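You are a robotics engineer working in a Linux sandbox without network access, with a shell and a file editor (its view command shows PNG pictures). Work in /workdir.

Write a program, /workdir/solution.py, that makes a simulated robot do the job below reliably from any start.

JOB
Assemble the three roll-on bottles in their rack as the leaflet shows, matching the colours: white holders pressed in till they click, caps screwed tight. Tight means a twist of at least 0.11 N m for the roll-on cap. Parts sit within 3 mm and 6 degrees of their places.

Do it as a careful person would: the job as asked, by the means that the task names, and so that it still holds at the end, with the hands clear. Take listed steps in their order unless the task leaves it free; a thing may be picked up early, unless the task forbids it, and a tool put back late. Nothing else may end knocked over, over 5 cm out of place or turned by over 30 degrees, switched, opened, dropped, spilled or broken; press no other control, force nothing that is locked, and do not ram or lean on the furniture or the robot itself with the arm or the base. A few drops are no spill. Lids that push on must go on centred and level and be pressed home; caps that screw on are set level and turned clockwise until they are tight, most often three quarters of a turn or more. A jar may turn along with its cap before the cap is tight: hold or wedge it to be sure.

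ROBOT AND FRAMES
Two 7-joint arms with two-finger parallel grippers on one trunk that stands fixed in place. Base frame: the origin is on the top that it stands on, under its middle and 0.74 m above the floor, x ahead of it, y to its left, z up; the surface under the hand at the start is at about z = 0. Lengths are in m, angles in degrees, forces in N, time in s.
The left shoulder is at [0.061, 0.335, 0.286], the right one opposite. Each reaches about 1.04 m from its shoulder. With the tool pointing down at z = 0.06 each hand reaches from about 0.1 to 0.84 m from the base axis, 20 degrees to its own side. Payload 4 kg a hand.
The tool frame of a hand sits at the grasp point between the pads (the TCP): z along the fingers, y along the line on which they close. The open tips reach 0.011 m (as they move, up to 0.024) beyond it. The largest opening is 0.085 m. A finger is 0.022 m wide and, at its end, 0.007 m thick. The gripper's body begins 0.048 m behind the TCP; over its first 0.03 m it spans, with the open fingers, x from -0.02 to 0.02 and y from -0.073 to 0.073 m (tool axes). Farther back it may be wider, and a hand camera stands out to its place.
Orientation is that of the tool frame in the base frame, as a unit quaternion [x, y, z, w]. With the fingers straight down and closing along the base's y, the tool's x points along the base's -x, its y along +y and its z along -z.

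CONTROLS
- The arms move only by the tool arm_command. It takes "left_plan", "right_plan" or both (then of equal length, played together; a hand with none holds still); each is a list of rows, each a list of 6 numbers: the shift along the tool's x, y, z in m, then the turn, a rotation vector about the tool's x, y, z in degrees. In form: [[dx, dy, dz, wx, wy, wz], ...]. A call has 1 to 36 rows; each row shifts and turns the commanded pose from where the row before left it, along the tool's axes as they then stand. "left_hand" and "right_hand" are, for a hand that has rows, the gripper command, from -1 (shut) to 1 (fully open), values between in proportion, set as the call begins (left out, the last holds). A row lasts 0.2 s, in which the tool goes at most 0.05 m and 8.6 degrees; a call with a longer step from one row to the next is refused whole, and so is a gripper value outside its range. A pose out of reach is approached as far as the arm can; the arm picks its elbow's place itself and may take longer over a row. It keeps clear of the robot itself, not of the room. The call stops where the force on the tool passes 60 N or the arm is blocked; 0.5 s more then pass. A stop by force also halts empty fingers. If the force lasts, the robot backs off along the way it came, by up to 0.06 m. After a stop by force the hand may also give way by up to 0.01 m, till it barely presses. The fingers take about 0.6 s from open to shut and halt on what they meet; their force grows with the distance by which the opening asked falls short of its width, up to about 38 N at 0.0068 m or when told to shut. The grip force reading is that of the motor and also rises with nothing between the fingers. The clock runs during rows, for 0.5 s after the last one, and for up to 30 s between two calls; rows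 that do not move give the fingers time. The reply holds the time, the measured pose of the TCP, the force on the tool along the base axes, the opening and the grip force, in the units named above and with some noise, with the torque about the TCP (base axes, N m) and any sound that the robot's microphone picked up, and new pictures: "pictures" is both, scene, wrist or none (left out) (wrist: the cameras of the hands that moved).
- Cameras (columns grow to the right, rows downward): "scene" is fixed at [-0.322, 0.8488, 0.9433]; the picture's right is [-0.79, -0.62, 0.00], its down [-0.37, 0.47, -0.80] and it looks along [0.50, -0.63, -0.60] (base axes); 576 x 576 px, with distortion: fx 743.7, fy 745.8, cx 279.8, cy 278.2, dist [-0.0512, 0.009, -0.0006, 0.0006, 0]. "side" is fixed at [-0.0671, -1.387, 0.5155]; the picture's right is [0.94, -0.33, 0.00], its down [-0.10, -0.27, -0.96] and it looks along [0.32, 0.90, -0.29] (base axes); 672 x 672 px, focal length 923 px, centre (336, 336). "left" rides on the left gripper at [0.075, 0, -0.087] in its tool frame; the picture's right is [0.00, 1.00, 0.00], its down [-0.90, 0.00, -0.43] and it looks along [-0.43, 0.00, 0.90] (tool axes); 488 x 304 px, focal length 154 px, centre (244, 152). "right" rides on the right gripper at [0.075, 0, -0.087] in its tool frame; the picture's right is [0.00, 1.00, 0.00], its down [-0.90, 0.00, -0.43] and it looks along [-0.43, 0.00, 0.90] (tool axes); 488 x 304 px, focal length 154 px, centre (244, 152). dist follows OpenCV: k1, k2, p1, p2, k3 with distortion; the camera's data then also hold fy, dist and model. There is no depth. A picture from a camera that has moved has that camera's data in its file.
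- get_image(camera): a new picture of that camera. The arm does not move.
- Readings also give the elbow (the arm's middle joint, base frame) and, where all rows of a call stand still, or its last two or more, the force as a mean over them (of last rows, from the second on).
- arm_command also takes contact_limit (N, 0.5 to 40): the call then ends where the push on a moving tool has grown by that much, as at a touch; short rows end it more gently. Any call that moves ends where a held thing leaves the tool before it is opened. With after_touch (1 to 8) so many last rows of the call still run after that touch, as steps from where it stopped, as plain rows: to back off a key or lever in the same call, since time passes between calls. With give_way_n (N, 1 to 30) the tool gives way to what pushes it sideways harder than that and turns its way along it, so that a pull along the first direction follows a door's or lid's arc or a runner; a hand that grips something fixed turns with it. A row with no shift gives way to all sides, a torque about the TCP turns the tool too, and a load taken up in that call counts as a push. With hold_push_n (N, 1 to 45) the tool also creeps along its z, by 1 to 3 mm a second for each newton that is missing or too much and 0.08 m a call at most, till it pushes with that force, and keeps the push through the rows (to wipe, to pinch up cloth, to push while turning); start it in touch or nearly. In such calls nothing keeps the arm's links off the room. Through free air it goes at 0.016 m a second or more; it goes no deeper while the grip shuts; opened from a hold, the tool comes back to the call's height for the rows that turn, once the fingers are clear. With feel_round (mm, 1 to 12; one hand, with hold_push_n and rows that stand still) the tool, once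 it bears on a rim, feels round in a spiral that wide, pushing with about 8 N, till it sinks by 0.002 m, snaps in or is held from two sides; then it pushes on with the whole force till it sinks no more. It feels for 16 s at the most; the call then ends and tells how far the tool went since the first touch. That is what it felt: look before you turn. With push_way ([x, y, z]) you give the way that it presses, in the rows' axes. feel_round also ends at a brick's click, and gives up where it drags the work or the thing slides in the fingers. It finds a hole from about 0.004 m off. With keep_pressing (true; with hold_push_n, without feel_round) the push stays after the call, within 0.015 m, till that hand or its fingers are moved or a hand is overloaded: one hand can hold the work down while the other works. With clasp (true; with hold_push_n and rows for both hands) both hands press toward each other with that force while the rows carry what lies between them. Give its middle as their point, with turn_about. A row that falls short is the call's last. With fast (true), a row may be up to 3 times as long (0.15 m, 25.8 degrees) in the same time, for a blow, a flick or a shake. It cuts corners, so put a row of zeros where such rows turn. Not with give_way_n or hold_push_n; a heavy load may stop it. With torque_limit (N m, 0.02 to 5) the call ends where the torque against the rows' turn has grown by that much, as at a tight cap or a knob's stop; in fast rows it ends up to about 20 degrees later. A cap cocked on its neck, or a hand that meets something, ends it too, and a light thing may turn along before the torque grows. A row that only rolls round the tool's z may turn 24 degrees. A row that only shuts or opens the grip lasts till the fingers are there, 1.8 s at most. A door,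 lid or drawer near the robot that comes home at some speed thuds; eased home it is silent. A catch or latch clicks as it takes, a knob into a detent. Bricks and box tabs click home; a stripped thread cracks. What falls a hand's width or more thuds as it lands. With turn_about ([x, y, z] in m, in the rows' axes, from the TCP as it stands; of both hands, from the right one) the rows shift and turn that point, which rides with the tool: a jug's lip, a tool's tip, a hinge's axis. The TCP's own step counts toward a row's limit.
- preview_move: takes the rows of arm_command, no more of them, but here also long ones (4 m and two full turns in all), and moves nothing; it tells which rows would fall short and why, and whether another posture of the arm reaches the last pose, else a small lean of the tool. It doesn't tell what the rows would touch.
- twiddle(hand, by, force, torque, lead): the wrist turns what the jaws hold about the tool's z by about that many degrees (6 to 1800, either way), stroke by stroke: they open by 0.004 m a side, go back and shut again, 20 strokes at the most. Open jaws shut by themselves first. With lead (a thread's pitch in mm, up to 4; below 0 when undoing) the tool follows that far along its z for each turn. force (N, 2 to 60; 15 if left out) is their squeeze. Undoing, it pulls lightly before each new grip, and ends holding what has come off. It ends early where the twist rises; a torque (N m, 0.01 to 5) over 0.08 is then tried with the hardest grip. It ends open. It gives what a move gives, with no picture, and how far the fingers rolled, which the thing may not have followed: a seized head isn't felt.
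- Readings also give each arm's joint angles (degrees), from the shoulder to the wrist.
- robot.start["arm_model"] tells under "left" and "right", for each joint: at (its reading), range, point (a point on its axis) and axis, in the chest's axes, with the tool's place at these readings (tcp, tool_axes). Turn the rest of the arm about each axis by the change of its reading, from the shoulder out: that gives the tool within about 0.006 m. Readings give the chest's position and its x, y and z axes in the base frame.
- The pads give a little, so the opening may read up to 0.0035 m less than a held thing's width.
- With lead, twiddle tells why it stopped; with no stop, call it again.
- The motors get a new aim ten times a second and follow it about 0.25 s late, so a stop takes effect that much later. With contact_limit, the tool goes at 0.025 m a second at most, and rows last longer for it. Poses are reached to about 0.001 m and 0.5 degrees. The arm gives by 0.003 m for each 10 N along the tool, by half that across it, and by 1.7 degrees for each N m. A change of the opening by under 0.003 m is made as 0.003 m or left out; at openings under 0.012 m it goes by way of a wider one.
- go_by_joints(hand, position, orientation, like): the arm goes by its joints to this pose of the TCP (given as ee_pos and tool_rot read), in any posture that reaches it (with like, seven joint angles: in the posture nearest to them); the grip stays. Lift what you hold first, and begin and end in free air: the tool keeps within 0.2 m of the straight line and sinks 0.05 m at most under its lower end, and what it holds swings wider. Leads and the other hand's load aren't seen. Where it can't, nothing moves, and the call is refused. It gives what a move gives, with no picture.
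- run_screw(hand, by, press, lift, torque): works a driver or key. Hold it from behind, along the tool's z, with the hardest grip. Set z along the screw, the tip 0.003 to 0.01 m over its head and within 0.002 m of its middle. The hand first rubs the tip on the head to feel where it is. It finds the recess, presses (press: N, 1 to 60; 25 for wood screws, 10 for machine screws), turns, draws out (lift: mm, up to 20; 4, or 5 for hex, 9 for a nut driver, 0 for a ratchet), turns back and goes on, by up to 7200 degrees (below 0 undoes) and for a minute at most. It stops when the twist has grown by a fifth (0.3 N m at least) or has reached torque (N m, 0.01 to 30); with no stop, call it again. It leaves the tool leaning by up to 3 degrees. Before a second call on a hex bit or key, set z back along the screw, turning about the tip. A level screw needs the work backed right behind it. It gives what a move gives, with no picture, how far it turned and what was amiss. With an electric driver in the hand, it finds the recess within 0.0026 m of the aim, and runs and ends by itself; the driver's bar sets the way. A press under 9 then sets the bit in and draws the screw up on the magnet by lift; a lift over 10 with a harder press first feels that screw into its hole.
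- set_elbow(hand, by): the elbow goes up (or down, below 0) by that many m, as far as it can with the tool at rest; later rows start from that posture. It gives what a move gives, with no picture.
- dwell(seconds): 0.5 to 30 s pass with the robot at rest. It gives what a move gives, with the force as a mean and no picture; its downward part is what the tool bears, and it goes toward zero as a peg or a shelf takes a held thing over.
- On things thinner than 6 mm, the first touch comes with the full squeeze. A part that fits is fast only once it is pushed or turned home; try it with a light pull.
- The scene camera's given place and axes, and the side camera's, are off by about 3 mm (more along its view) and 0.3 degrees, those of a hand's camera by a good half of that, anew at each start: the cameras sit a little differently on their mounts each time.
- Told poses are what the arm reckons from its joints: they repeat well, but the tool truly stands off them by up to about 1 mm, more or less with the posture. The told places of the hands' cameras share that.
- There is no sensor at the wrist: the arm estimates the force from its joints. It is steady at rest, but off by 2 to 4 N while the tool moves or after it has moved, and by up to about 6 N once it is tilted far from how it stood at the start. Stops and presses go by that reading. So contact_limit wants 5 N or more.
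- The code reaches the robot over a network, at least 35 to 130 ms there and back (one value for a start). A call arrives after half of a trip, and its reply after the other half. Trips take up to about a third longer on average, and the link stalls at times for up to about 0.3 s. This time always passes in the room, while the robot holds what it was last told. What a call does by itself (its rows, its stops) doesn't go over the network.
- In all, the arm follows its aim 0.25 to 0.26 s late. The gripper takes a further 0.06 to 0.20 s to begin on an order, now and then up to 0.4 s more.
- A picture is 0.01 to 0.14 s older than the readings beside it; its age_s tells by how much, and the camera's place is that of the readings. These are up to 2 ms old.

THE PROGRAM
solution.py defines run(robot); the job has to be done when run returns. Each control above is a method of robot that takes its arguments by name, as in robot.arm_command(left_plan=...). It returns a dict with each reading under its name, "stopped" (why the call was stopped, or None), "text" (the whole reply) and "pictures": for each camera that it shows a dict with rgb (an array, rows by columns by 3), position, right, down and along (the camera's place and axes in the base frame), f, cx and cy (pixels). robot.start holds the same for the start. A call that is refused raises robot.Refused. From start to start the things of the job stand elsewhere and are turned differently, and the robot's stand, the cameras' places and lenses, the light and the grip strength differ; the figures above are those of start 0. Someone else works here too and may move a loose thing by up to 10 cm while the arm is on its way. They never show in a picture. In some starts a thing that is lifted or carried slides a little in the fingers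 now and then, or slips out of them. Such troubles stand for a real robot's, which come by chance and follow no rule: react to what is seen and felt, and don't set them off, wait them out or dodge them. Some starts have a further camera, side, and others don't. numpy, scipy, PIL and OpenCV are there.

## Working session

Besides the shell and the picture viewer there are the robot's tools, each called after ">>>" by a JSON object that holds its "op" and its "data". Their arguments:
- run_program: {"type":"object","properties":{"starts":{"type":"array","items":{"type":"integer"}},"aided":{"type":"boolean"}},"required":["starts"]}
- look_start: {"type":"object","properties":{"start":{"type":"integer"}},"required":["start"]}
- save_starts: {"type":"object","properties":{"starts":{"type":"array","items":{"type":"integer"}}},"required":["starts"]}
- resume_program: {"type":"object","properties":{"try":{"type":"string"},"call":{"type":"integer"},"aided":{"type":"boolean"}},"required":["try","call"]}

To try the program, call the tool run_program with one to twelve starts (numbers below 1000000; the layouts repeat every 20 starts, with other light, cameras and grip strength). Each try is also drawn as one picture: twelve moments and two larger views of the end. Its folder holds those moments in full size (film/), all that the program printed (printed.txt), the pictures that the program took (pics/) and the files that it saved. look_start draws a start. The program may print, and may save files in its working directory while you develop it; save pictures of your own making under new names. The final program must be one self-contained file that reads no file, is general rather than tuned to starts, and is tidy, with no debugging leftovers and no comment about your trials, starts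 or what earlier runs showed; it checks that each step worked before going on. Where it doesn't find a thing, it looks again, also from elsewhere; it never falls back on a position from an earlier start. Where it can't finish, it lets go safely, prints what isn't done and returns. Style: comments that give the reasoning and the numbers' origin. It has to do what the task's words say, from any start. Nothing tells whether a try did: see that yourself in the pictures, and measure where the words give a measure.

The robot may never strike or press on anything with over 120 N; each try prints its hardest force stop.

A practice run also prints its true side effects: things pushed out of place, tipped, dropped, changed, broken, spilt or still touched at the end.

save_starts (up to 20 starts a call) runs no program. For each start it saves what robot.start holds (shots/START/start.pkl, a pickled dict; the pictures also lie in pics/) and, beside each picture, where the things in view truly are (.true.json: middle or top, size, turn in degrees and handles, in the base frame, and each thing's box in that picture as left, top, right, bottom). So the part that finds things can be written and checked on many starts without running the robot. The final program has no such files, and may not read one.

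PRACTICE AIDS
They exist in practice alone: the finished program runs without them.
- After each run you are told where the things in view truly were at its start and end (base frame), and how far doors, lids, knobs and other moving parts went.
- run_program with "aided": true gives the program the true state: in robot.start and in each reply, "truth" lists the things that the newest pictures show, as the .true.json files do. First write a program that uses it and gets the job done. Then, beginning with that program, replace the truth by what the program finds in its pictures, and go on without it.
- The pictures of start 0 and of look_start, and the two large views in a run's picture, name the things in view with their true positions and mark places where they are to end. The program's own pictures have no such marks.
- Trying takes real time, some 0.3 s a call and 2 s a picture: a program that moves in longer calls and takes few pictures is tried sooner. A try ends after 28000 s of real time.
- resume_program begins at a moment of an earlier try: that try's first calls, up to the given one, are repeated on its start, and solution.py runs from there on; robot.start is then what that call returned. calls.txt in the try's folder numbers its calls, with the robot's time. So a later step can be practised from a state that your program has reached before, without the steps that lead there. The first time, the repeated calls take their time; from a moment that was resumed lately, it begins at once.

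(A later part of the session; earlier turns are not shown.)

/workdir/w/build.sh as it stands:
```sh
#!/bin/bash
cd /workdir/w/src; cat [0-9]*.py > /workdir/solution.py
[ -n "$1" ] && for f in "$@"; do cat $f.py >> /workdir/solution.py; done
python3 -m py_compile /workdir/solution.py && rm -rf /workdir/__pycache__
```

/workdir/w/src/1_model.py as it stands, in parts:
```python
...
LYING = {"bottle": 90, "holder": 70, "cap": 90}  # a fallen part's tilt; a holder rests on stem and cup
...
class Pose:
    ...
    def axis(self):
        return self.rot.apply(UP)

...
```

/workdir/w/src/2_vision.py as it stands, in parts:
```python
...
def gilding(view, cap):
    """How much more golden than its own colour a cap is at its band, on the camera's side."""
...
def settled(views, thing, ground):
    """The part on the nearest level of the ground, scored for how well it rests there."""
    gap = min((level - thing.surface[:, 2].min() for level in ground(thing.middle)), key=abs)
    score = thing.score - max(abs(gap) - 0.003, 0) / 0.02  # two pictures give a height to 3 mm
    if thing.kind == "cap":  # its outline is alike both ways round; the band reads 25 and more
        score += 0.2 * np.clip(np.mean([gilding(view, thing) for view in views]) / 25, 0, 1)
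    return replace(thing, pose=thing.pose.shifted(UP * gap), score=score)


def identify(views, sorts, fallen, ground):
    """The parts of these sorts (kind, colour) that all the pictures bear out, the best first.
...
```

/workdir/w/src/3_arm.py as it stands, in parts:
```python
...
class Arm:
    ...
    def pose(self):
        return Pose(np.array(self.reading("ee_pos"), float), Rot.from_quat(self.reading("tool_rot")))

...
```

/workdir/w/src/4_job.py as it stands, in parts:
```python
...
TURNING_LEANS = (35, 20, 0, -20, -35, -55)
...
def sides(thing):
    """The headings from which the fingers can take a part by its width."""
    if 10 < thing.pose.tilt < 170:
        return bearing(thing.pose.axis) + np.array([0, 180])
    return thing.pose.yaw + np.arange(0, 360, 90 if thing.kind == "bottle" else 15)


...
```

```bash
cd /workdir/w; sed -n 330,630p src/4_job.py; cat t10.py; cat t9.py; cat lib.py
```

```text
        @cache
        def set_down(lean, tip, new_tip):
            held = turning_hold(kind, lean, (tip, new_tip))
            choices = [(np.inf, held, None)]
            for place, turn in product(places, (0, -15, 15, -45, 45, -90, 90, -130, 130)):
                rot = tipped(bearing(place - arm.shoulder) + turn, new_tip)
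                pose = posed(kind, place + UP * resting_height(kind, rot), rot)
                cost = hindrance(arm, pose * held.inv(), WIDTH[kind] + 0.012, obstacles)
                if abs(new_tip) > 45 and cost < np.inf:
                    next_tool = Pose(place + UP * 0.035, tool_rot(bearing(pose.axis), max(TURNING_LEANS)))
                    cost += 15 + min(hindrance(arm, next_tool, WIDTH[kind] + ROOM, obstacles), 15)
                choices.append((cost, held, pose))
            return min(choices, key=lambda choice: choice[0])

        for heading, lean, aim in product(sides(thing), TURNING_LEANS, (0, LYING[kind], -LYING[kind])):
            tip = round(tip_towards(heading, thing.pose.axis)) if thing.pose.tilt < 170 else 180
            turn = np.clip(lean + wrap(aim - tip), min(TURNING_LEANS), max(TURNING_LEANS)) - lean
            new_tip = wrap(tip + turn)
            if abs(new_tip - aim) <= 8:  # it rocks the rest of the way when let go
                facing = replace(thing, pose=posed(kind, thing.middle, tipped(heading, tip)))
                cost = self.cost_to_take(arm, facing, turning_hold(kind, lean, (tip, new_tip)), obstacles)
                if cost < np.inf:
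                    more, held, pose = set_down(lean, tip, new_tip)
                    options.append((cost + more + abs(lean) / 50, facing, held, pose))
        return self.cheapest(options, thing)

    @staticmethod
    def cheapest(options, thing):
        cost, *plan = min(options, key=lambda option: option[0], default=[np.inf])
        note("plan", round(cost, 1))
        if cost == np.inf:
            raise Trouble(f"the {thing} is out of reach")
        return plan

    def seize(self, arm, thing, held):
        """Look once more from just above a part, and close the fingers on it with this hold."""
        width, tool = WIDTH[thing.kind], thing.pose * held.inv()
        over_top = UP * (thing.surface[:, 2].max() - tool(UP * FINGER_TIP)[2] + 0.008)
        arm.travel(tool.shifted(over_top + UP * 0.018), CLEAR + FINGER_TIP, width + ROOM)
        seen = refine([arm.look()], thing)
        note("close", seen.pose.pos, (seen.middle - thing.middle) * 1000, round(wrap(seen.pose.yaw - thing.pose.yaw), 1), round(seen.score, 2))
        if seen.score < 0.55:
            raise Trouble(f"the {thing} is not where it was")
        tool = seen.pose * held.inv()
        self.failed_headings.append(heading_of(tool.rot))
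        arm.move(tool.shifted(over_top))
        if arm.move(tool, contact_limit=TOUCH) and arm.pose.pos[2] > tool.pos[2] + 0.002:
            raise Trouble(f"the fingers met something on the way to the {thing}")
        arm.grip(width - 0.008)
        if abs(arm.opening - width) > 0.004:
            raise Trouble(f"the fingers missed the {thing}")
        self.failed_headings.pop()
        # The fingers centre the part between them; the rest is as the tool really stands.
        self.load = Load(replace(thing, pose=Pose(arm.pose.inv()(seen.pose.pos) * [1, 0, 1], held.rot)), tool)

    def pick(self, arm, kind, colour):
        """Take the part of that kind for that bottle, after standing it up if it has fallen over."""
        for _ in range(4):
            thing, others = self.find(arm, kind, shade(kind, colour))
            if thing.pose.tilt <= 10:
                break
            print(f"Standing up the fallen {thing}.")
            thing, held, pose = self.plan_turn(arm, thing, others, self.bare_places(arm))
            self.seize(arm, thing, held)
            self.set_down(arm, pose * self.load.part.pose.inv())
        else:
            raise Trouble(f"the {thing} doesn't stay upright")
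        self.seize(arm, *self.plan_grip(arm, thing, colour, others))
        part = self.load.part
        if kind == "ball":  # it is upright however the hand is turned
            part.pose = posed(kind, part.middle, hold_for(kind, 0).rot)
        self.load.lie = lie_in_hand(arm.look(), part)
        if self.load.lie is None:
            self.let_go(arm)
            raise Trouble(f"the {thing} doesn't sit right in the fingers")

    def holds_load(self, arm):
        return self.load is not None and arm.opening > WIDTH[self.load.part.kind] - 0.005

    def check_load(self, arm, view):
        part = self.load.part
        if not self.holds_load(arm):
            raise Trouble(f"the {part} slipped out of the fingers")
        lie = lie_in_hand(view, part)
        # Two pictures of a part that kept its place differ by up to 1.5 mm.
        if lie is None or abs(lie - self.load.lie).max() > 0.0025:
            raise Trouble(f"the {part} slid in the fingers")

    def set_down(self, arm, tool):
        """Carry the load to just over that pose of the tool, lower it to a touch and let go."""
        arm.travel(tool.shifted(UP * 0.025), CLEAR + 0.06)
        arm.move(tool.shifted(UP * -0.008), contact_limit=TOUCH)
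        self.let_go(arm)

    def let_go(self, arm):
        arm.grip(min(arm.opening + 0.013, OPEN))
        self.load = None

    def empty_hand(self, arm):
        """After a mishap: what is still in the hand goes back to where it came from."""
        try:
            if self.holds_load(arm):
                self.set_down(arm, self.load.origin)
                return
        except (Trouble, self.robot.Refused) as trouble:
            print(f"Couldn't put the {self.load.part} back: {trouble}.")
            if self.holds_load(arm):
                arm.rise(-arm.aim.pos[2], contact_limit=TOUCH)
        self.let_go(arm)

    # -- putting parts in

    def lower(self, arm, tool_at, start, end):
        """Line up with the foot at `start`, then go down to a touch; gives the foot's height."""
        # Moves of under 1 mm are not made, so each correction goes with a step up or down.
        for above in (0.006, 0.003, 0, 0.003, 0):
            goal = tool_at(start + above)
            stopped = arm.move(goal, rest=1)
            if stopped:
                raise Trouble(f"the {arm.side} arm was stopped over the rack ({stopped})")
            if not above and np.linalg.norm((arm.pose.pos - goal.pos)[:2]) < 0.0007:
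                break
        note("lined up", (arm.pose.pos - tool_at(start).pos) * 1000)
        arm.move(tool_at(end), contact_limit=TOUCH)
        note("foot", arm.pose.pos[2] - tool_at(0).pos[2])
        if self.load and not self.holds_load(arm):
            raise Trouble(f"the {self.load.part} slipped out of the fingers")
        return arm.pose.pos[2] - tool_at(0).pos[2]

    def press(self, arm, force, **options):
        """Push straight down; true if that made something click."""
        arm.follow([], rest=8, hold_push_n=force, push_way=arm.pose.rot.inv().apply(-UP).tolist(), **options)
        note("pressed", force, arm.pose.pos[2], arm.heard)
        return "snap" in arm.heard

    def put_bottle(self, arm, tool_at):
        foot = self.lower(arm, tool_at, RACK_TOP + 0.004, HOME["bottle"] - 0.004)
        if foot > HOME["bottle"] + 0.008:
            raise Trouble("the bottle caught on the pocket's rim")
        self.let_go(arm)

    def put_holder(self, arm, tool_at):
        """A holder clicks at 15 to 28 N; from 30 N on it may slide in the fingers."""
        arm.heard = ""
        self.lower(arm, tool_at, HOME["bottle"] + HEIGHT["bottle"] + 0.004, HOME["holder"] - 0.002)
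        clicked = any(self.press(arm, force) for force in (15, 22, 30)) or self.press(arm, 36, feel_round=4)
        self.let_go(arm)
        if not clicked:
            raise Trouble("the holder didn't click")

    def press_holder_home(self, arm, tool_at):
        """Press on a holder that stands in the neck, with fingers that are narrower than its rim."""
        arm.grip(0.013)
        home = HOME["holder"] + HEIGHT["holder"] - GRIP["holder"]
        arm.heard = ""
        self.lower(arm, tool_at, home + 0.014, home - 0.002)
        if not any(self.press(arm, force) or arm.pose.pos[2] < tool_at(home + 0.002).pos[2] for force in (20, 32, 45)):
            raise Trouble("the holder doesn't go home")

    def put_ball(self, arm, tool_at):
        """The finger tips stop 1 mm over the holder's rim, and the ball drops the last 5 mm."""
        rim = HOME["holder"] + HEIGHT["holder"]
        self.lower(arm, tool_at, rim + 0.004, rim + 0.001 - (self.load.part.pose.pos[2] - FINGER_TIP))
        self.let_go(arm)

    def put_cap(self, arm, tool_at):
        """A cap meets the thread 4 mm over its home, or the neck's rim 12 mm over it."""
        if self.lower(arm, tool_at, 0.096, HOME["cap"] - 0.002) > HOME["cap"] + 0.016:
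            raise Trouble("the cap caught on the holder")
        arm.turn(30, 7, hold_push_n=4)
        if arm.pose.pos[2] > tool_at(HOME["cap"] + 0.009).pos[2]:
            arm.follow([], rest=3, hold_push_n=8, feel_round=3)
        self.load = None  # on the thread, it would lift the bottle with it
        self.screw(arm)

    def screw_cap_home(self, arm, tool_at):
        """Take hold of a cap that stands on its bottle."""
        arm.grip(WIDTH["cap"] + 0.014)
        arm.move(tool_at(HOME["cap"] + 0.005), contact_limit=TOUCH)
        arm.grip(0)
        arm.turn(30, 7, hold_push_n=4, torque_limit=0.3)
        self.screw(arm)

    def screw(self, arm):
        """A cap takes about one and a half turns.  The square pocket keeps the bottle from turning."""
        for _ in range(3):
            arm.take(self.robot.twiddle(hand=arm.side, by=720, torque=0.25, lead=LEAD))
            if self.twist_borne(arm) > TIGHT:
                return
        raise Trouble("the cap doesn't get tight")

    def twist_borne(self, arm):
        """Twist the cap in small steps, so as not to turn the rack, which gives at 0.5 N m.

        The torque reading shifts by 0.1 N m with each move but is steady at rest, so the twist is
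        taken as its drop when the fingers open.
        """
        arm.grip(0)
        free = arm.reading("torque")[2]
        for _ in range(5):
            arm.turn(2.5, 5, rest=3)
            if arm.reading("torque")[2] > free + 0.25:
                break
        loaded = arm.reading("torque")[2]
        self.let_go(arm)
        note("twist", loaded - arm.reading("torque")[2])
        return loaded - arm.reading("torque")[2]

    # -- checking

    def height_at_seat(self, views, kind, colour):
        """By how much the pictures show a part at its seat to stand proud; None if it isn't there.

        A part that is there shows 0.6 and more of its outline, an empty seat up to 0.3.
        """
        shape = outlines(kind, shade(kind, colour), seated=True)
        fits = [fit(views, Pose(self.seat(colour, HOME[kind] + proud), self.rack.rot), shape,
                    [0.0007, 0.0007, 0.002, 0, 0, 1.5 if kind == "bottle" else 0],
                    cover=self.stacks(self.rack, but=colour), reaches=(3, 2, 2)) for proud in (0, 0.006, 0.012)]
        best = max(fits, key=lambda found: found.share)
        note("at seat", kind, [(((f.pose.pos - self.seat(colour, HOME[kind])) * 1000).round(1).tolist(), round(f.share, 2)) for f in fits])
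        return best.pose.pos[2] - HOME[kind] if best.share > 0.45 else None

    def inspect(self, arm, kind, colour):
        """Like height_at_seat, from two sides: that tells a height to 1 mm, one picture only to 3."""
        views = []
        for pose in self.views_round(arm, self.seat(colour, 0)):
            arm.travel(arm.raised(pose), CLEAR + FINGER_TIP, 0.04)
            views.append(arm.look())
        return self.height_at_seat(views, kind, colour)

    def is_home(self, arm, kind, colour):
        arm.rise(max(CLEAR + FINGER_TIP - arm.aim.pos[2], 0), rest=2)
        view = arm.look()
        self.track_rack(view)
        proud = self.height_at_seat([view], kind, colour)
        if proud is None or proud > 0.002:
            proud = self.inspect(arm, kind, colour)
        return proud is not None and proud < 0.003

    # -- the whole

    def assemble(self, arm, kind, colour):
        """Put one part in, and see that it is home."""
        put = {"bottle": self.put_bottle, "holder": self.put_holder, "ball": self.put_ball, "cap": self.put_cap}[kind]
        finish = {"holder": self.press_holder_home, "cap": self.screw_cap_home}.get(kind)
        self.failed_headings, unseen, taken = [], 0, False
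        for _ in range(TRIES):
            note("=====", kind, colour)
            try:
                # After a mishap the part may be at its seat, home or not.
                tool_at = self.hover(arm, hold_for(kind, 0), kind, colour)[1] if taken else None
                if not taken or self.inspect(arm, kind, colour) is None:
                    taken = False
                    self.pick(arm, kind, colour)
                    taken = True
                    put(arm, self.hover(arm, self.load.part.pose, kind, colour)[1])
                elif finish:
                    arm.travel(tool_at(CLEAR), CLEAR + FINGER_TIP)
                    finish(arm, tool_at)
                if not self.is_home(arm, kind, colour):
                    raise Trouble(f"the pictures don't show the {shade(kind, colour)} {kind} at home")
                self.tops[colour] = HOME[kind] + HEIGHT[kind]
                self.to_do.remove((kind, colour))
                return
            except (Trouble, self.robot.Refused) as trouble:
                print(f"Mishap: {trouble}.")
                note(arm.look() and "")
                self.fallen = True
                self.empty_hand(arm)

    def do(self):
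        self.right.go_home(height=0.36)
        self.left.go_home(height=0.36)
        self.calibrate(self.right)
        self.right.go_home()
        self.calibrate(self.left)
        for arm, kinds in self.kinds.items():
            self.fallen = False
            for kind, colour in product(kinds, HUES):
                # A part can go in only if those under it are in.
                if next(step for step in self.to_do if step[1] == colour) == (kind, colour):
                    self.assemble(arm, kind, colour)
            arm.go_home()


def run(robot):
    job = Job(robot)
    try:
        job.do()
    except (Trouble, robot.Refused) as trouble:
        print(f"Stopping: {trouble}.")
    for kind, colour in job.to_do:
        print(f"Not done: the {kind} for the {colour} pocket.")
from lib import *
import time
s=pickle.load(open('/workdir/shots/3/start.pkl','rb'))
R=types.SimpleNamespace(start=s)
J=Job(R); J.rack=upright(.173,.017,0,-60)
def T(kind,col,x,y,h=0,tip=0):
    r=tipped(h,tip); return Thing(kind,col,posed(kind,np.array([x,y,.005+resting_height(kind,r)]),r))
from t8 import fk
def desc(arm,tool): h=heading_of(tool.rot); return f"h{h:.0f} l{tip_towards(h,-tool.axis):.0f} {tool.pos.round(2)} q{arm.joints(tool).round().astype(int)}"
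def path(arm,*tools):
    out=''
    qs=[arm.joints(p) for p in arm.way_out(tools[1],.18)+arm.way_out(tools[2],.18)[::-1]]
    for a,b in zip(qs,qs[1:]):
        P=np.array([fk(arm.side,a+(b-a)*t).pos for t in np.linspace(0,1,15)]); L=P[0]+np.linspace(0,1,30)[:,None]*(P[-1]-P[0])
        out+=f" [dev {np.linalg.norm(P[:,None]-L,axis=2).min(1).max():.2f} z {P[:,2].min():.2f} x {P[:,0].max():.2f}]"
    return out
for arm,kind,others,places,xy in ((J.left,'bottle',[T('bottle','green',.429,.266),T('bottle','violet',.394,.406),T('holder','white',.278,.377),T('holder','white',.295,.307),T('holder','white',.312,.238)],[[.411,.336,.005]],(.36,.33)),
   (J.left,'holder',[T('holder','white',.278,.377),T('holder','white',.312,.238)],[[.411,.336,.005],[.429,.266,.005],[.295,.307,.005]],(.27,.31)),
   (J.right,'cap',[T('cap','green',.363,-.273),T('cap','violet',.36,-.417)],[[.361,-.345,.005]],(.40,-.34))):
    J.flat_places=[np.array(p) for p in places]
    for h,tip in [(h,LYING[kind]) for h in range(0,360,60)]+[(0,180),(30,106)]:
        th=T(kind,'pink',*xy,h,tip); t0=time.time()
        try:
            f,held,pose=J.plan_turn(arm,th,others,[np.array([x,y,0]) for x in np.arange(.38,.55,.02) for y in (0,.02) if .46<np.hypot(x-.06,y-.33*arm.sign)<.56][::2])
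            print(kind,h,tip,'pick',desc(arm,f.pose*held.inv()),'| put',desc(arm,pose*held.inv()),'tilt',round(pose.tilt),round(time.time()-t0,1),path(arm,Pose(th.middle*[1,1,0]+UP*.15,tool_rot(110)),f.pose*held.inv(),pose*held.inv(),Pose(np.array([.35,.28*arm.sign,.27]),tool_rot(0))))
        except Trouble as e: print(kind,h,tip,e)
from lib import *
import re,time,lib
def groups(r):
    out=[]
    for l in open(f'/workdir/runs/{r}/printed.txt'):
        if '# closeups' in l: out.append([eval(l.split('closeups')[1])])
        m=re.search(r'\[view (\d+)',l)
        if m and out and len(out[-1])<4: out[-1].append(int(m.group(1)))
    return out
ALL=[]
def nt(tag,L): ALL[:]=L
lib.note=nt
for n in ((17,3),(17,4)):
    D=load(n)
    for g in groups('%03d_start%d'%n):
        t=g[0]; kind=NAMES[t['name']]
        sorts={(kind,shade(kind,c)) for c in HUES}
        t0=time.time()
        th=identify([view(D,g[1]),view(D,g[3])],sorts,True,lambda p:TRAY_FLOOR)
        print(kind,t['centre'],t['tilt'],t['yaw'],round(time.time()-t0,1),'s')
        for a in sorted(ALL,key=lambda a:-a[4]):
            if np.linalg.norm(np.array(a[1])/1000-t['centre'])<.02: print('     ',a)
import sys,pickle,glob,numpy as np,cv2,types
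from sheet import sheet
src=''.join(open(f).read() for f in sorted(glob.glob('/workdir/w/src/[0-9]*.py')))
exec(compile(src,'sol','exec'),globals())
np.set_printoptions(precision=4,suppress=True,linewidth=200)
def rundir(n): return (glob.glob(f'/workdir/runs/{int(n):03d}_*') if isinstance(n,int) else glob.glob('/workdir/runs/%03d_start%d'%tuple(n)))[0]
def load(n):
    out={}
    with open(rundir(n)+'/views.pkl','rb') as f:
        while True:
            try: k,side,pic,p,q,w,mp,mq=pickle.load(f)
            except EOFError: break
            out[k]=(side,pic,Pose(p,Rot.from_quat(q)),w,Pose(mp,Rot.from_quat(mq)))
    for side in ('left','right'):
        ks=[k for k in out if out[k][0]==side]
        if ks and np.linalg.norm(out[ks[0]][4].pos)<.02:
            cam=told_pose(out[ks[0]][1]); m=Pose(out[ks[0]][2].pos,cam.rot).inv()*cam
            vs=[View(*out[k][1:4],m) for k in ks[:5]]
            r=spot_rack(vs[0]); r=fit(vs[:1],r,outlines('rack',None),[.005,.005,0,0,0,4]).pose
            f=fit(vs,r,outlines('rack',None),[.005,.005,0,0,0,4],mount_spread=[.002]*3+[.25]*3)
            print('recal',side,f.pose.pos,round(f.pose.yaw,2),f.share,f.mount.pos)
            for k in ks: out[k]=out[k][:4]+(f.mount,)
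    return out
def view(D,k):
    v=View(*D[k][1:]); v.raw=D[k][1]['rgb']; v.side=D[k][0]; return v
def show(n,ks,crop=(90,240,164,324),cols=4,scale=2.6,out='/workdir/w/z.png'):
    D=load(n); sheet([D[k][1]['rgb'][crop[0]:crop[1],crop[2]:crop[3]] for k in ks],out,cols,scale,ks)
def overlay(v,items,crop=None,s=4):
    im=cv2.resize(v.raw,None,fx=s,fy=s,interpolation=cv2.INTER_CUBIC)
    for pose,shape in items:
        for o in shape:
            P,_=outline_samples(v,pose,o.pieces)
            for p in v.project(pose(P)) if len(P) else []: cv2.circle(im,tuple(np.int32((p+.5)*s)),1,(255,255,0),-1)
    return im if crop is None else im[crop[0]*s:crop[1]*s,crop[2]*s:crop[3]*s]
def note(*a): print('  #',*a)
def truths(n):
    out={}
    with open(rundir(n)+'/truth.pkl','rb') as f:
        while True:
            try: k,T=pickle.load(f)
            except EOFError: break
            out[k]=T
    return out
NAMES={'roll-on bottle':'bottle','ball holder':'holder','roller ball':'ball','roll-on cap':'cap'}
def inhand(n):
    """(k, view, kind, colour, true pose, first) for each in-hand picture"""
    import re
    D=load(n); T=truths(n); out=[]; k=None; first=True
    for l in open(rundir(n)+'/printed.txt'):
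        m=re.search(r'===== (\w+) (\w+)',l)
        if m: kind,col=m.groups(); first=True
        m=re.search(r'\[view (\d+)',l)
        if m: k=int(m.group(1))
        if '# in hand' in l:
            v=view(D,k)
            c=[t for t in T[k] if NAMES.get(t['name'])==kind]
            t=min(c,key=lambda t:np.linalg.norm(np.array(t['centre'])-v.tool([0,0,.02])))
            p=np.array(t['centre'])-UP*HEIGHT[kind]/2
            out.append((k,v,kind,'white' if kind=='holder' else col,upright(*p,heading_of(v.tool.rot)),first)); first=False
    return out
```

```bash
cd /workdir/w; python3 - <<'E'
import re
p='src/4_job.py'; s=open(p).read()
s=s.replace("product(sides(thing), TURNING_LEANS, (0, LYING[kind], -LYING[kind])):","product(sides(thing), TURNING_LEANS, (0, 90, -90)):")
open(p,'w').write(s)
E
cat > sumlog.sh <<'E'
#!/bin/bash
# brief log of a try
grep -E "^  # (=====|close|in hand|foot|pressed|twist|at seat|calib|plan|bare)|Mishap|Standing|Stopping|Couldn|Not done|Traceback|Error|heard|rolled|^real|  @" /workdir/runs/$1/printed.txt | sed 's/np.float64//g' | cut -c1-${2:-170}
E
cat > mis.sh <<'E'
#!/bin/bash
for d in "$@"; do echo "== $d"; grep -E "Mishap|Standing|Stopping|Couldn|Not done|Traceback|Error|^real" /workdir/runs/$d/printed.txt | cut -c1-200; done
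E
chmod +x mis.sh
sed -i 's/lambda p:TRAY_FLOOR)/lambda p:(TRAY_FLOOR,0.0))/' t9.py
python3 t10.py 2>&1 | grep -v '#' | cut -c1-230; python3 t9.py 2>&1 | cut -c1-150
```

```text
bottle 0 90 pick h0 l0 [0.36 0.33 0.04] q[  0  30   0 133   0  17   0] | put h-89 l0 [ 0.4  -0.    0.04] q[ 44  42   0 100   0  37  45] tilt 90 0.1  [dev 0.04 z 0.18 x 0.42]
bottle 60 90 pick h60 l0 [0.36 0.33 0.04] q[  0  30   0 133   0  17 -60] | put h-89 l0 [ 0.4  -0.    0.04] q[ 44  42   0 100   0  37  45] tilt 90 0.2  [dev 0.04 z 0.18 x 0.42]
bottle 120 90 pick h-60 l0 [0.36 0.33 0.04] q[  0  30   0 133   0  17  60] | put h226 l0 [ 0.4  -0.    0.04] q[ 44  42   0 100   0  37  90] tilt 90 0.2  [dev 0.04 z 0.18 x 0.42]
bottle 180 90 pick h-0 l0 [0.36 0.33 0.04] q[  0  30   0 133   0  17   0] | put h226 l0 [ 0.4  -0.    0.04] q[ 44  42   0 100   0  37  90] tilt 90 0.1  [dev 0.04 z 0.18 x 0.42]
bottle 240 90 pick h240 l35 [0.36 0.32 0.04] q[ 38  41   0 141  85  35  -4] | put h-38 l-55 [0.47 0.01 0.04] q[ 38  55   0 140   0 -70   0] tilt 0 0.2  [dev 0.03 z 0.20 x 0.36] [dev 0.04 z 0.21 x 0.47] [dev 0.06 z 0.16 x 0.49]
bottle 300 90 pick h-60 l-0 [0.36 0.33 0.04] q[  0  30   0 133   0  17  60] | put h-89 l0 [ 0.4  -0.    0.04] q[ 44  42   0 100   0  37  45] tilt 90 0.2  [dev 0.04 z 0.18 x 0.42]
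bottle 0 180 pick h90 l35 [0.36 0.34 0.06] q[-32  39   0 125 -43  45 -19] | put h47 l-55 [ 0.41 -0.01  0.03] q[  71   65    0   81   48   75 -150] tilt 90 0.0  [dev 0.02 z 0.20 x 0.36] [dev 0.05 z 0.21 x 0.44] [dev 0.04 z 0.18 x 0
bottle 30 106 pick h30 l-0 [0.36 0.33 0.05] q[  0  29   0 133   0  18 -30] | put h-89 l-16 [0.4  0.01 0.04] q[ 35  40   0 113 -36  22  87] tilt 90 0.1  [dev 0.03 z 0.18 x 0.42]
holder 0 70 pick h0 l20 [0.28 0.31 0.04] q[  4  35   0 129  -2  35  -2] | put h-38 l-50 [0.47 0.01 0.03] q[ 38  54   0 137   0 -61   0] tilt 0 0.1  [dev 0.05 z 0.18 x 0.47] [dev 0.04 z 0.17 x 0.49]
holder 60 70 pick h60 l20 [0.28 0.32 0.04] q[-17  34   0 138 -31  27 -13] | put h-38 l-50 [0.47 0.01 0.03] q[ 38  54   0 137   0 -61   0] tilt 0 0.1  [dev 0.07 z 0.18 x 0.47] [dev 0.04 z 0.17 x 0.49]
holder 120 70 pick h-60 l20 [0.27 0.3  0.04] q[ 24  34   0 136  25  29  13] | put h226 l0 [ 0.4  -0.    0.03] q[ 44  43   0 101   0  36  90] tilt 90 0.1  [dev 0.03 z 0.18 x 0.40]
holder 180 70 pick h-0 l20 [0.28 0.31 0.04] q[  4  35   0 130  -2  35  -2] | put h226 l0 [ 0.4  -0.    0.03] q[ 44  43   0 101   0  36  90] tilt 90 0.1  [dev 0.05 z 0.18 x 0.40]
holder 240 70 pick h60 l20 [0.27 0.32 0.04] q[-16  34   0 138 -32  27 -13] | put h226 l0 [ 0.4  -0.    0.03] q[ 44  43   0 101   0  36  90] tilt 90 0.1  [dev 0.06 z 0.18 x 0.41]
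holder 300 70 pick h-60 l20 [0.28 0.3  0.04] q[ 24  34   0 135  24  29  13] | put h-38 l-50 [0.47 0.01 0.03] q[ 38  54   0 137   0 -61   0] tilt 0 0.1  [dev 0.02 z 0.18 x 0.47] [dev 0.04 z 0.17 x 0.49]
holder 0 180 pick h-0 l35 [0.28 0.31 0.03] q[  3  45   0 116  -2  54  -1] | put h47 l-55 [ 0.41 -0.01  0.02] q[  72   65    0   81   48   76 -149] tilt 90 0.1  [dev 0.00 z 0.21 x 0.28] [dev 0.05 z 0.21 x 0.41] [dev 0.04 z 0.18 x 0
holder 30 106 pick h30 l20 [0.28 0.31 0.04] q[ -7  34   0 132 -14  33 -10] | put h56 l4 [0.52 0.02 0.03] q[ 32  50   0  82  -5  48 -84] tilt 90 0.1  [dev 0.06 z 0.18 x 0.52]
cap 0 90 pick h0 l0 [ 0.4  -0.34  0.04] q[ -2  32   0 126   0  22   2] | put h3 l0 [0.38 0.02 0.04] q[ 48  43   0 100   0  37 -45] tilt 90 0.1  [dev 0.05 z 0.18 x 0.44]
cap 60 90 pick h240 l20 [ 0.4  -0.35  0.04] q[-21  34   0 133 -65  22 -36] | put h-84 l20 [0.4  0.01 0.03] q[ 34  41   0 111 -46  25 -77] tilt 90 0.2  [dev 0.05 z 0.18 x 0.44]
cap 120 90 pick h120 l35 [ 0.4  -0.33  0.04] q[ 32  41   0 137  85  35   4] | put h26 l-55 [0.45 0.01 0.03] q[ 56  58   0 136 -26 -68  -7] tilt 0 0.2  [dev 0.03 z 0.20 x 0.40] [dev 0.04 z 0.21 x 0.47] [dev 0.12 z 0.17 x 0.45]
cap 180 90 pick h-0 l0 [ 0.4  -0.34  0.04] q[ -2  32   0 126   0  22   2] | put h-42 l0 [0.38 0.02 0.04] q[ 48  43   0 100   0  37 -90] tilt 90 0.1  [dev 0.05 z 0.18 x 0.44]
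cap 240 90 pick h240 l35 [ 0.4  -0.35  0.04] q[-35  41   0 135 -79  36  -7] | put h26 l-55 [0.45 0.01 0.03] q[ 56  58   0 136 -26 -68  -7] tilt 0 0.2  [dev 0.03 z 0.20 x 0.40] [dev 0.05 z 0.21 x 0.47] [dev 0.12 z 0.17 x 0.45]
cap 300 90 pick h120 l35 [ 0.39 -0.33  0.04] q[ 33  41   0 137  84  35   4] | put h-84 l35 [0.4  0.01 0.03] q[ 24  45   0 117 -82  33 -32] tilt 90 0.2  [dev 0.03 z 0.20 x 0.39] [dev 0.04 z 0.21 x 0.44] [dev 0.03 z 0.20 x 0.40]
cap 0 180 pick h120 l35 [ 0.4  -0.33  0.04] q[ 32  40   0 137  84  35   5] | put h43 l-55 [0.43 0.01 0.03] q[ 43  60   0 142   0 -77   0] tilt 90 0.0  [dev 0.03 z 0.20 x 0.40] [dev 0.04 z 0.21 x 0.45] [dev 0.06 z 0.16 x 0.45]
cap 30 106 pick h210 l0 [ 0.4  -0.34  0.04] q[  -2   32    0  126    0   22 -148] | put h-82 l16 [0.38 0.01 0.03] q[ 38  40   0 111 -35  24 -89] tilt 90 0.1  [dev 0.04 z 0.18 x 0.43]
holder [0.278, 0.377, 0.015] 0 -76.0 4.8 s
      ('white holder', [277.0, 378.0, 16.0], 6, -60, 0.92)
      ('white holder', [279.0, 381.0, 18.0], 33, -118, 0.72)
      ('white holder', [277.0, 378.0, 17.0], 89, -63, 0.67)
      ('white holder', [278.0, 378.0, 16.0], 177, 140, np.float64(0.61))
      ('white holder', [278.0, 378.0, 17.0], 79, -169, np.float64(0.55))
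holder [0.295, 0.307, 0.015] 0 -76.0 5.7 s
      ('white holder', [295.0, 308.0, 16.0], 4, -72, 0.92)
      ('white holder', [295.0, 308.0, 15.0], 178, 112, np.float64(0.59))
      ('white holder', [294.0, 309.0, 17.0], 79, 15, np.float64(0.56))
      ('white holder', [296.0, 307.0, 18.0], 53, 116, np.float64(0.55))
      ('white holder', [295.0, 308.0, 17.0], 79, 167, np.float64(0.51))
      ('white holder', [298.0, 309.0, 18.0], 57, -169, 0.5)
holder [0.321, 0.236, 0.015] 0 -135.0 3.5 s
      ('white holder', [321.0, 237.0, 15.0], 3, -129, 0.87)
      ('white holder', [321.0, 235.0, 18.0], 49, 92, np.float64(0.59))
      ('white holder', [321.0, 236.0, 15.0], 179, 51, np.float64(0.57))
bottle [0.47, 0.327, 0.022] 87 -84.0 1.2 s
      ('pink bottle', [470.0, 327.0, 23.0], 87, 6, 0.98)
      ('pink bottle', [469.0, 327.0, 22.0], 94, -174, 0.61)
bottle [0.444, 0.194, 0.021] 106 104.0 0.8 s
      ('green bottle', [444.0, 194.0, 21.0], 105, -73, 0.83)
bottle [0.391, 0.417, 0.022] 87 -75.0 1.3 s
      ('violet bottle', [390.0, 418.0, 22.0], 90, 105, 0.88)
      ('violet bottle', [391.0, 417.0, 19.0], 87, -75, 0.59)
ball [0.221, -0.417, 0.013] 88 -94.0 0.3 s
      ('pink ball', [221.0, -417.0, 13.0], 0, 0, 1.0)
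ball [0.218, -0.269, 0.013] 34 -94.0 0.5 s
      ('green ball', [219.0, -269.0, 13.0], 0, 0, 1.0)
ball [0.241, -0.343, 0.013] 83 -91.0 0.5 s
      ('violet ball', [241.0, -343.0, 13.0], 0, 0, 1.0)
cap [0.418, -0.316, 0.023] 0 -94.0 1.8 s
      ('pink cap', [418.0, -315.0, 24.0], 3, -88, np.float64(0.9))
      ('pink cap', [418.0, -315.0, 24.0], 177, 92, np.float64(0.84))
      ('pink cap', [420.0, -317.0, 21.0], 89, 106, np.float64(0.6))
      ('pink cap', [419.0, -314.0, 21.0], 92, -79, np.float64(0.53))
cap [0.388, -0.329, 0.02] 90 -62.0 1.8 s
      ('green cap', [387.0, -330.0, 22.0], 97, 28, np.float64(1.07))
      ('green cap', [391.0, -328.0, 21.0], 89, -152, np.float64(0.97))
      ('green cap', [390.0, -328.0, 20.0], 8, -59, np.float64(0.56))
      ('green cap', [390.0, -328.0, 20.0], 173, 120, np.float64(0.52))
cap [0.371, -0.426, 0.023] 0 -97.0 2.7 s
      ('violet cap', [372.0, -426.0, 23.0], 179, 55, np.float64(1.0))
      ('violet cap', [372.0, -426.0, 23.0], 1, -125, np.float64(1.0))
      ('violet cap', [373.0, -425.0, 21.0], 88, -104, np.float64(0.66))
      ('violet cap', [372.0, -427.0, 22.0], 86, 76, np.float64(0.63))
holder [0.295, 0.419, 0.015] 0 -75.0 4.6 s
      ('white holder', [295.0, 420.0, 15.0], 2, -59, 0.9)
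      ('white holder', [295.0, 420.0, 15.0], 179, 167, np.float64(0.61))
      ('white holder', [295.0, 420.0, 17.0], 86, -58, 0.58)
      ('white holder', [295.0, 420.0, 17.0], 82, -165, np.float64(0.51))
      ('white holder', [295.0, 421.0, 17.0], 73, 22, np.float64(0.5))
holder [0.322, 0.348, 0.015] 0 -59.0 5.4 s
      ('white holder', [322.0, 348.0, 15.0], 1, 118, 0.94)
      ('white holder', [322.0, 349.0, 15.0], 179, 178, np.float64(0.67))
      ('white holder', [321.0, 349.0, 17.0], 89, -39, np.float64(0.67))
      ('white holder', [322.0, 348.0, 17.0], 85, 96, 0.64)
      ('white holder', [323.0, 348.0, 18.0], 53, 127, np.float64(0.61))
      ('white holder', [322.0, 349.0, 17.0], 87, -74, 0.6)
      ('white holder', [321.0, 349.0, 17.0], 85, 36, np.float64(0.6))
holder [0.32, 0.254, 0.016] 69 47.0 3.7 s
      ('white holder', [320.0, 254.0, 17.0], 65, -103, 0.99)
      ('white holder', [320.0, 253.0, 17.0], 167, -86, 0.79)
      ('white holder', [320.0, 252.0, 12.0], 76, 160, 0.62)
      ('white holder', [320.0, 252.0, 11.0], 70, -17, 0.6)
      ('white holder', [319.0, 252.0, 11.0], 4, 45, 0.51)
bottle [0.424, 0.404, 0.04] 0 -76.0 1.5 s
      ('pink bottle', [425.0, 404.0, 40.0], 0, 180, 0.9)
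      ('pink bottle', [425.0, 404.0, 35.0], 179, -31, np.float64(0.63))
bottle [0.498, 0.329, 0.022] 88 -120.0 1.0 s
      ('green bottle', [499.0, 329.0, 23.0], 87, -30, 0.89)
bottle [0.405, 0.472, 0.04] 0 -75.0 1.6 s
      ('violet bottle', [405.0, 472.0, 40.0], 0, -160, 0.94)
      ('violet bottle', [405.0, 472.0, 35.0], 179, -12, np.float64(0.51))
ball [0.227, -0.392, 0.013] 36 -87.0 0.3 s
      ('pink ball', [227.0, -391.0, 13.0], 0, 0, 1.0)
ball [0.225, -0.245, 0.013] 51 -95.0 0.4 s
      ('green ball', [225.0, -245.0, 13.0], 0, 0, 1.0)
ball [0.226, -0.319, 0.013] 106 -91.0 0.4 s
      ('violet ball', [225.0, -319.0, 13.0], 0, 0, 1.0)
cap [0.423, -0.245, 0.02] 90 -60.0 1.5 s
      ('pink cap', [425.0, -244.0, 22.0], 86, 31, np.float64(0.96))
      ('pink cap', [425.0, -244.0, 20.0], 75, -150, np.float64(0.8))
      ('pink cap', [422.0, -245.0, 24.0], 105, 21, np.float64(0.78))
      ('pink cap', [425.0, -244.0, 25.0], 73, -160, np.float64(0.69))
      ('pink cap', [429.0, -243.0, 19.0], 176, -9, np.float64(0.55))
cap [0.405, -0.291, 0.02] 89 -55.0 1.8 s
      ('green cap', [405.0, -290.0, 21.0], 93, 36, np.float64(0.95))
      ('green cap', [407.0, -289.0, 22.0], 85, -145, np.float64(0.79))
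      ('green cap', [408.0, -290.0, 20.0], 10, -48, np.float64(0.68))
      ('green cap', [408.0, -289.0, 25.0], 108, -56, np.float64(0.57))
      ('green cap', [408.0, -290.0, 20.0], 169, 131, np.float64(0.56))
      ('green cap', [406.0, -287.0, 25.0], 108, 124, np.float64(0.52))
cap [0.42, -0.396, 0.02] 89 -126.0 2.0 s
      ('violet cap', [421.0, -397.0, 21.0], 90, -32, np.float64(0.98))
      ('violet cap', [424.0, -399.0, 21.0], 92, 148, np.float64(0.77))
      ('violet cap', [423.0, -398.0, 19.0], 5, 74, np.float64(0.57))
      ('violet cap', [423.0, -398.0, 19.0], 175, -103, np.float64(0.53))
```

```bash
cd /workdir/w; python3 - <<'E'
p='src/2_vision.py'; s=open(p).read()
s=s.replace("""    if thing.kind == "cap":  # its outline is alike both ways round; the band reads 25 and more
        score += 0.2 * np.clip(np.mean([gilding(view, thing) for view in views]) / 25, 0, 1)
""","""    if thing.kind == "cap":
        # Its outline is alike both ways round.  The band reads 25 and more, but not from above
        # on an upright cap, so that wins a draw.
        score += 0.2 * np.clip(np.mean([gilding(view, thing) for view in views]) / 25, 0, 1)
        score += 0.05 * thing.pose.axis[2]
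""")
open(p,'w').write(s)
E
./build.sh dev
```

```text
(no output)
```

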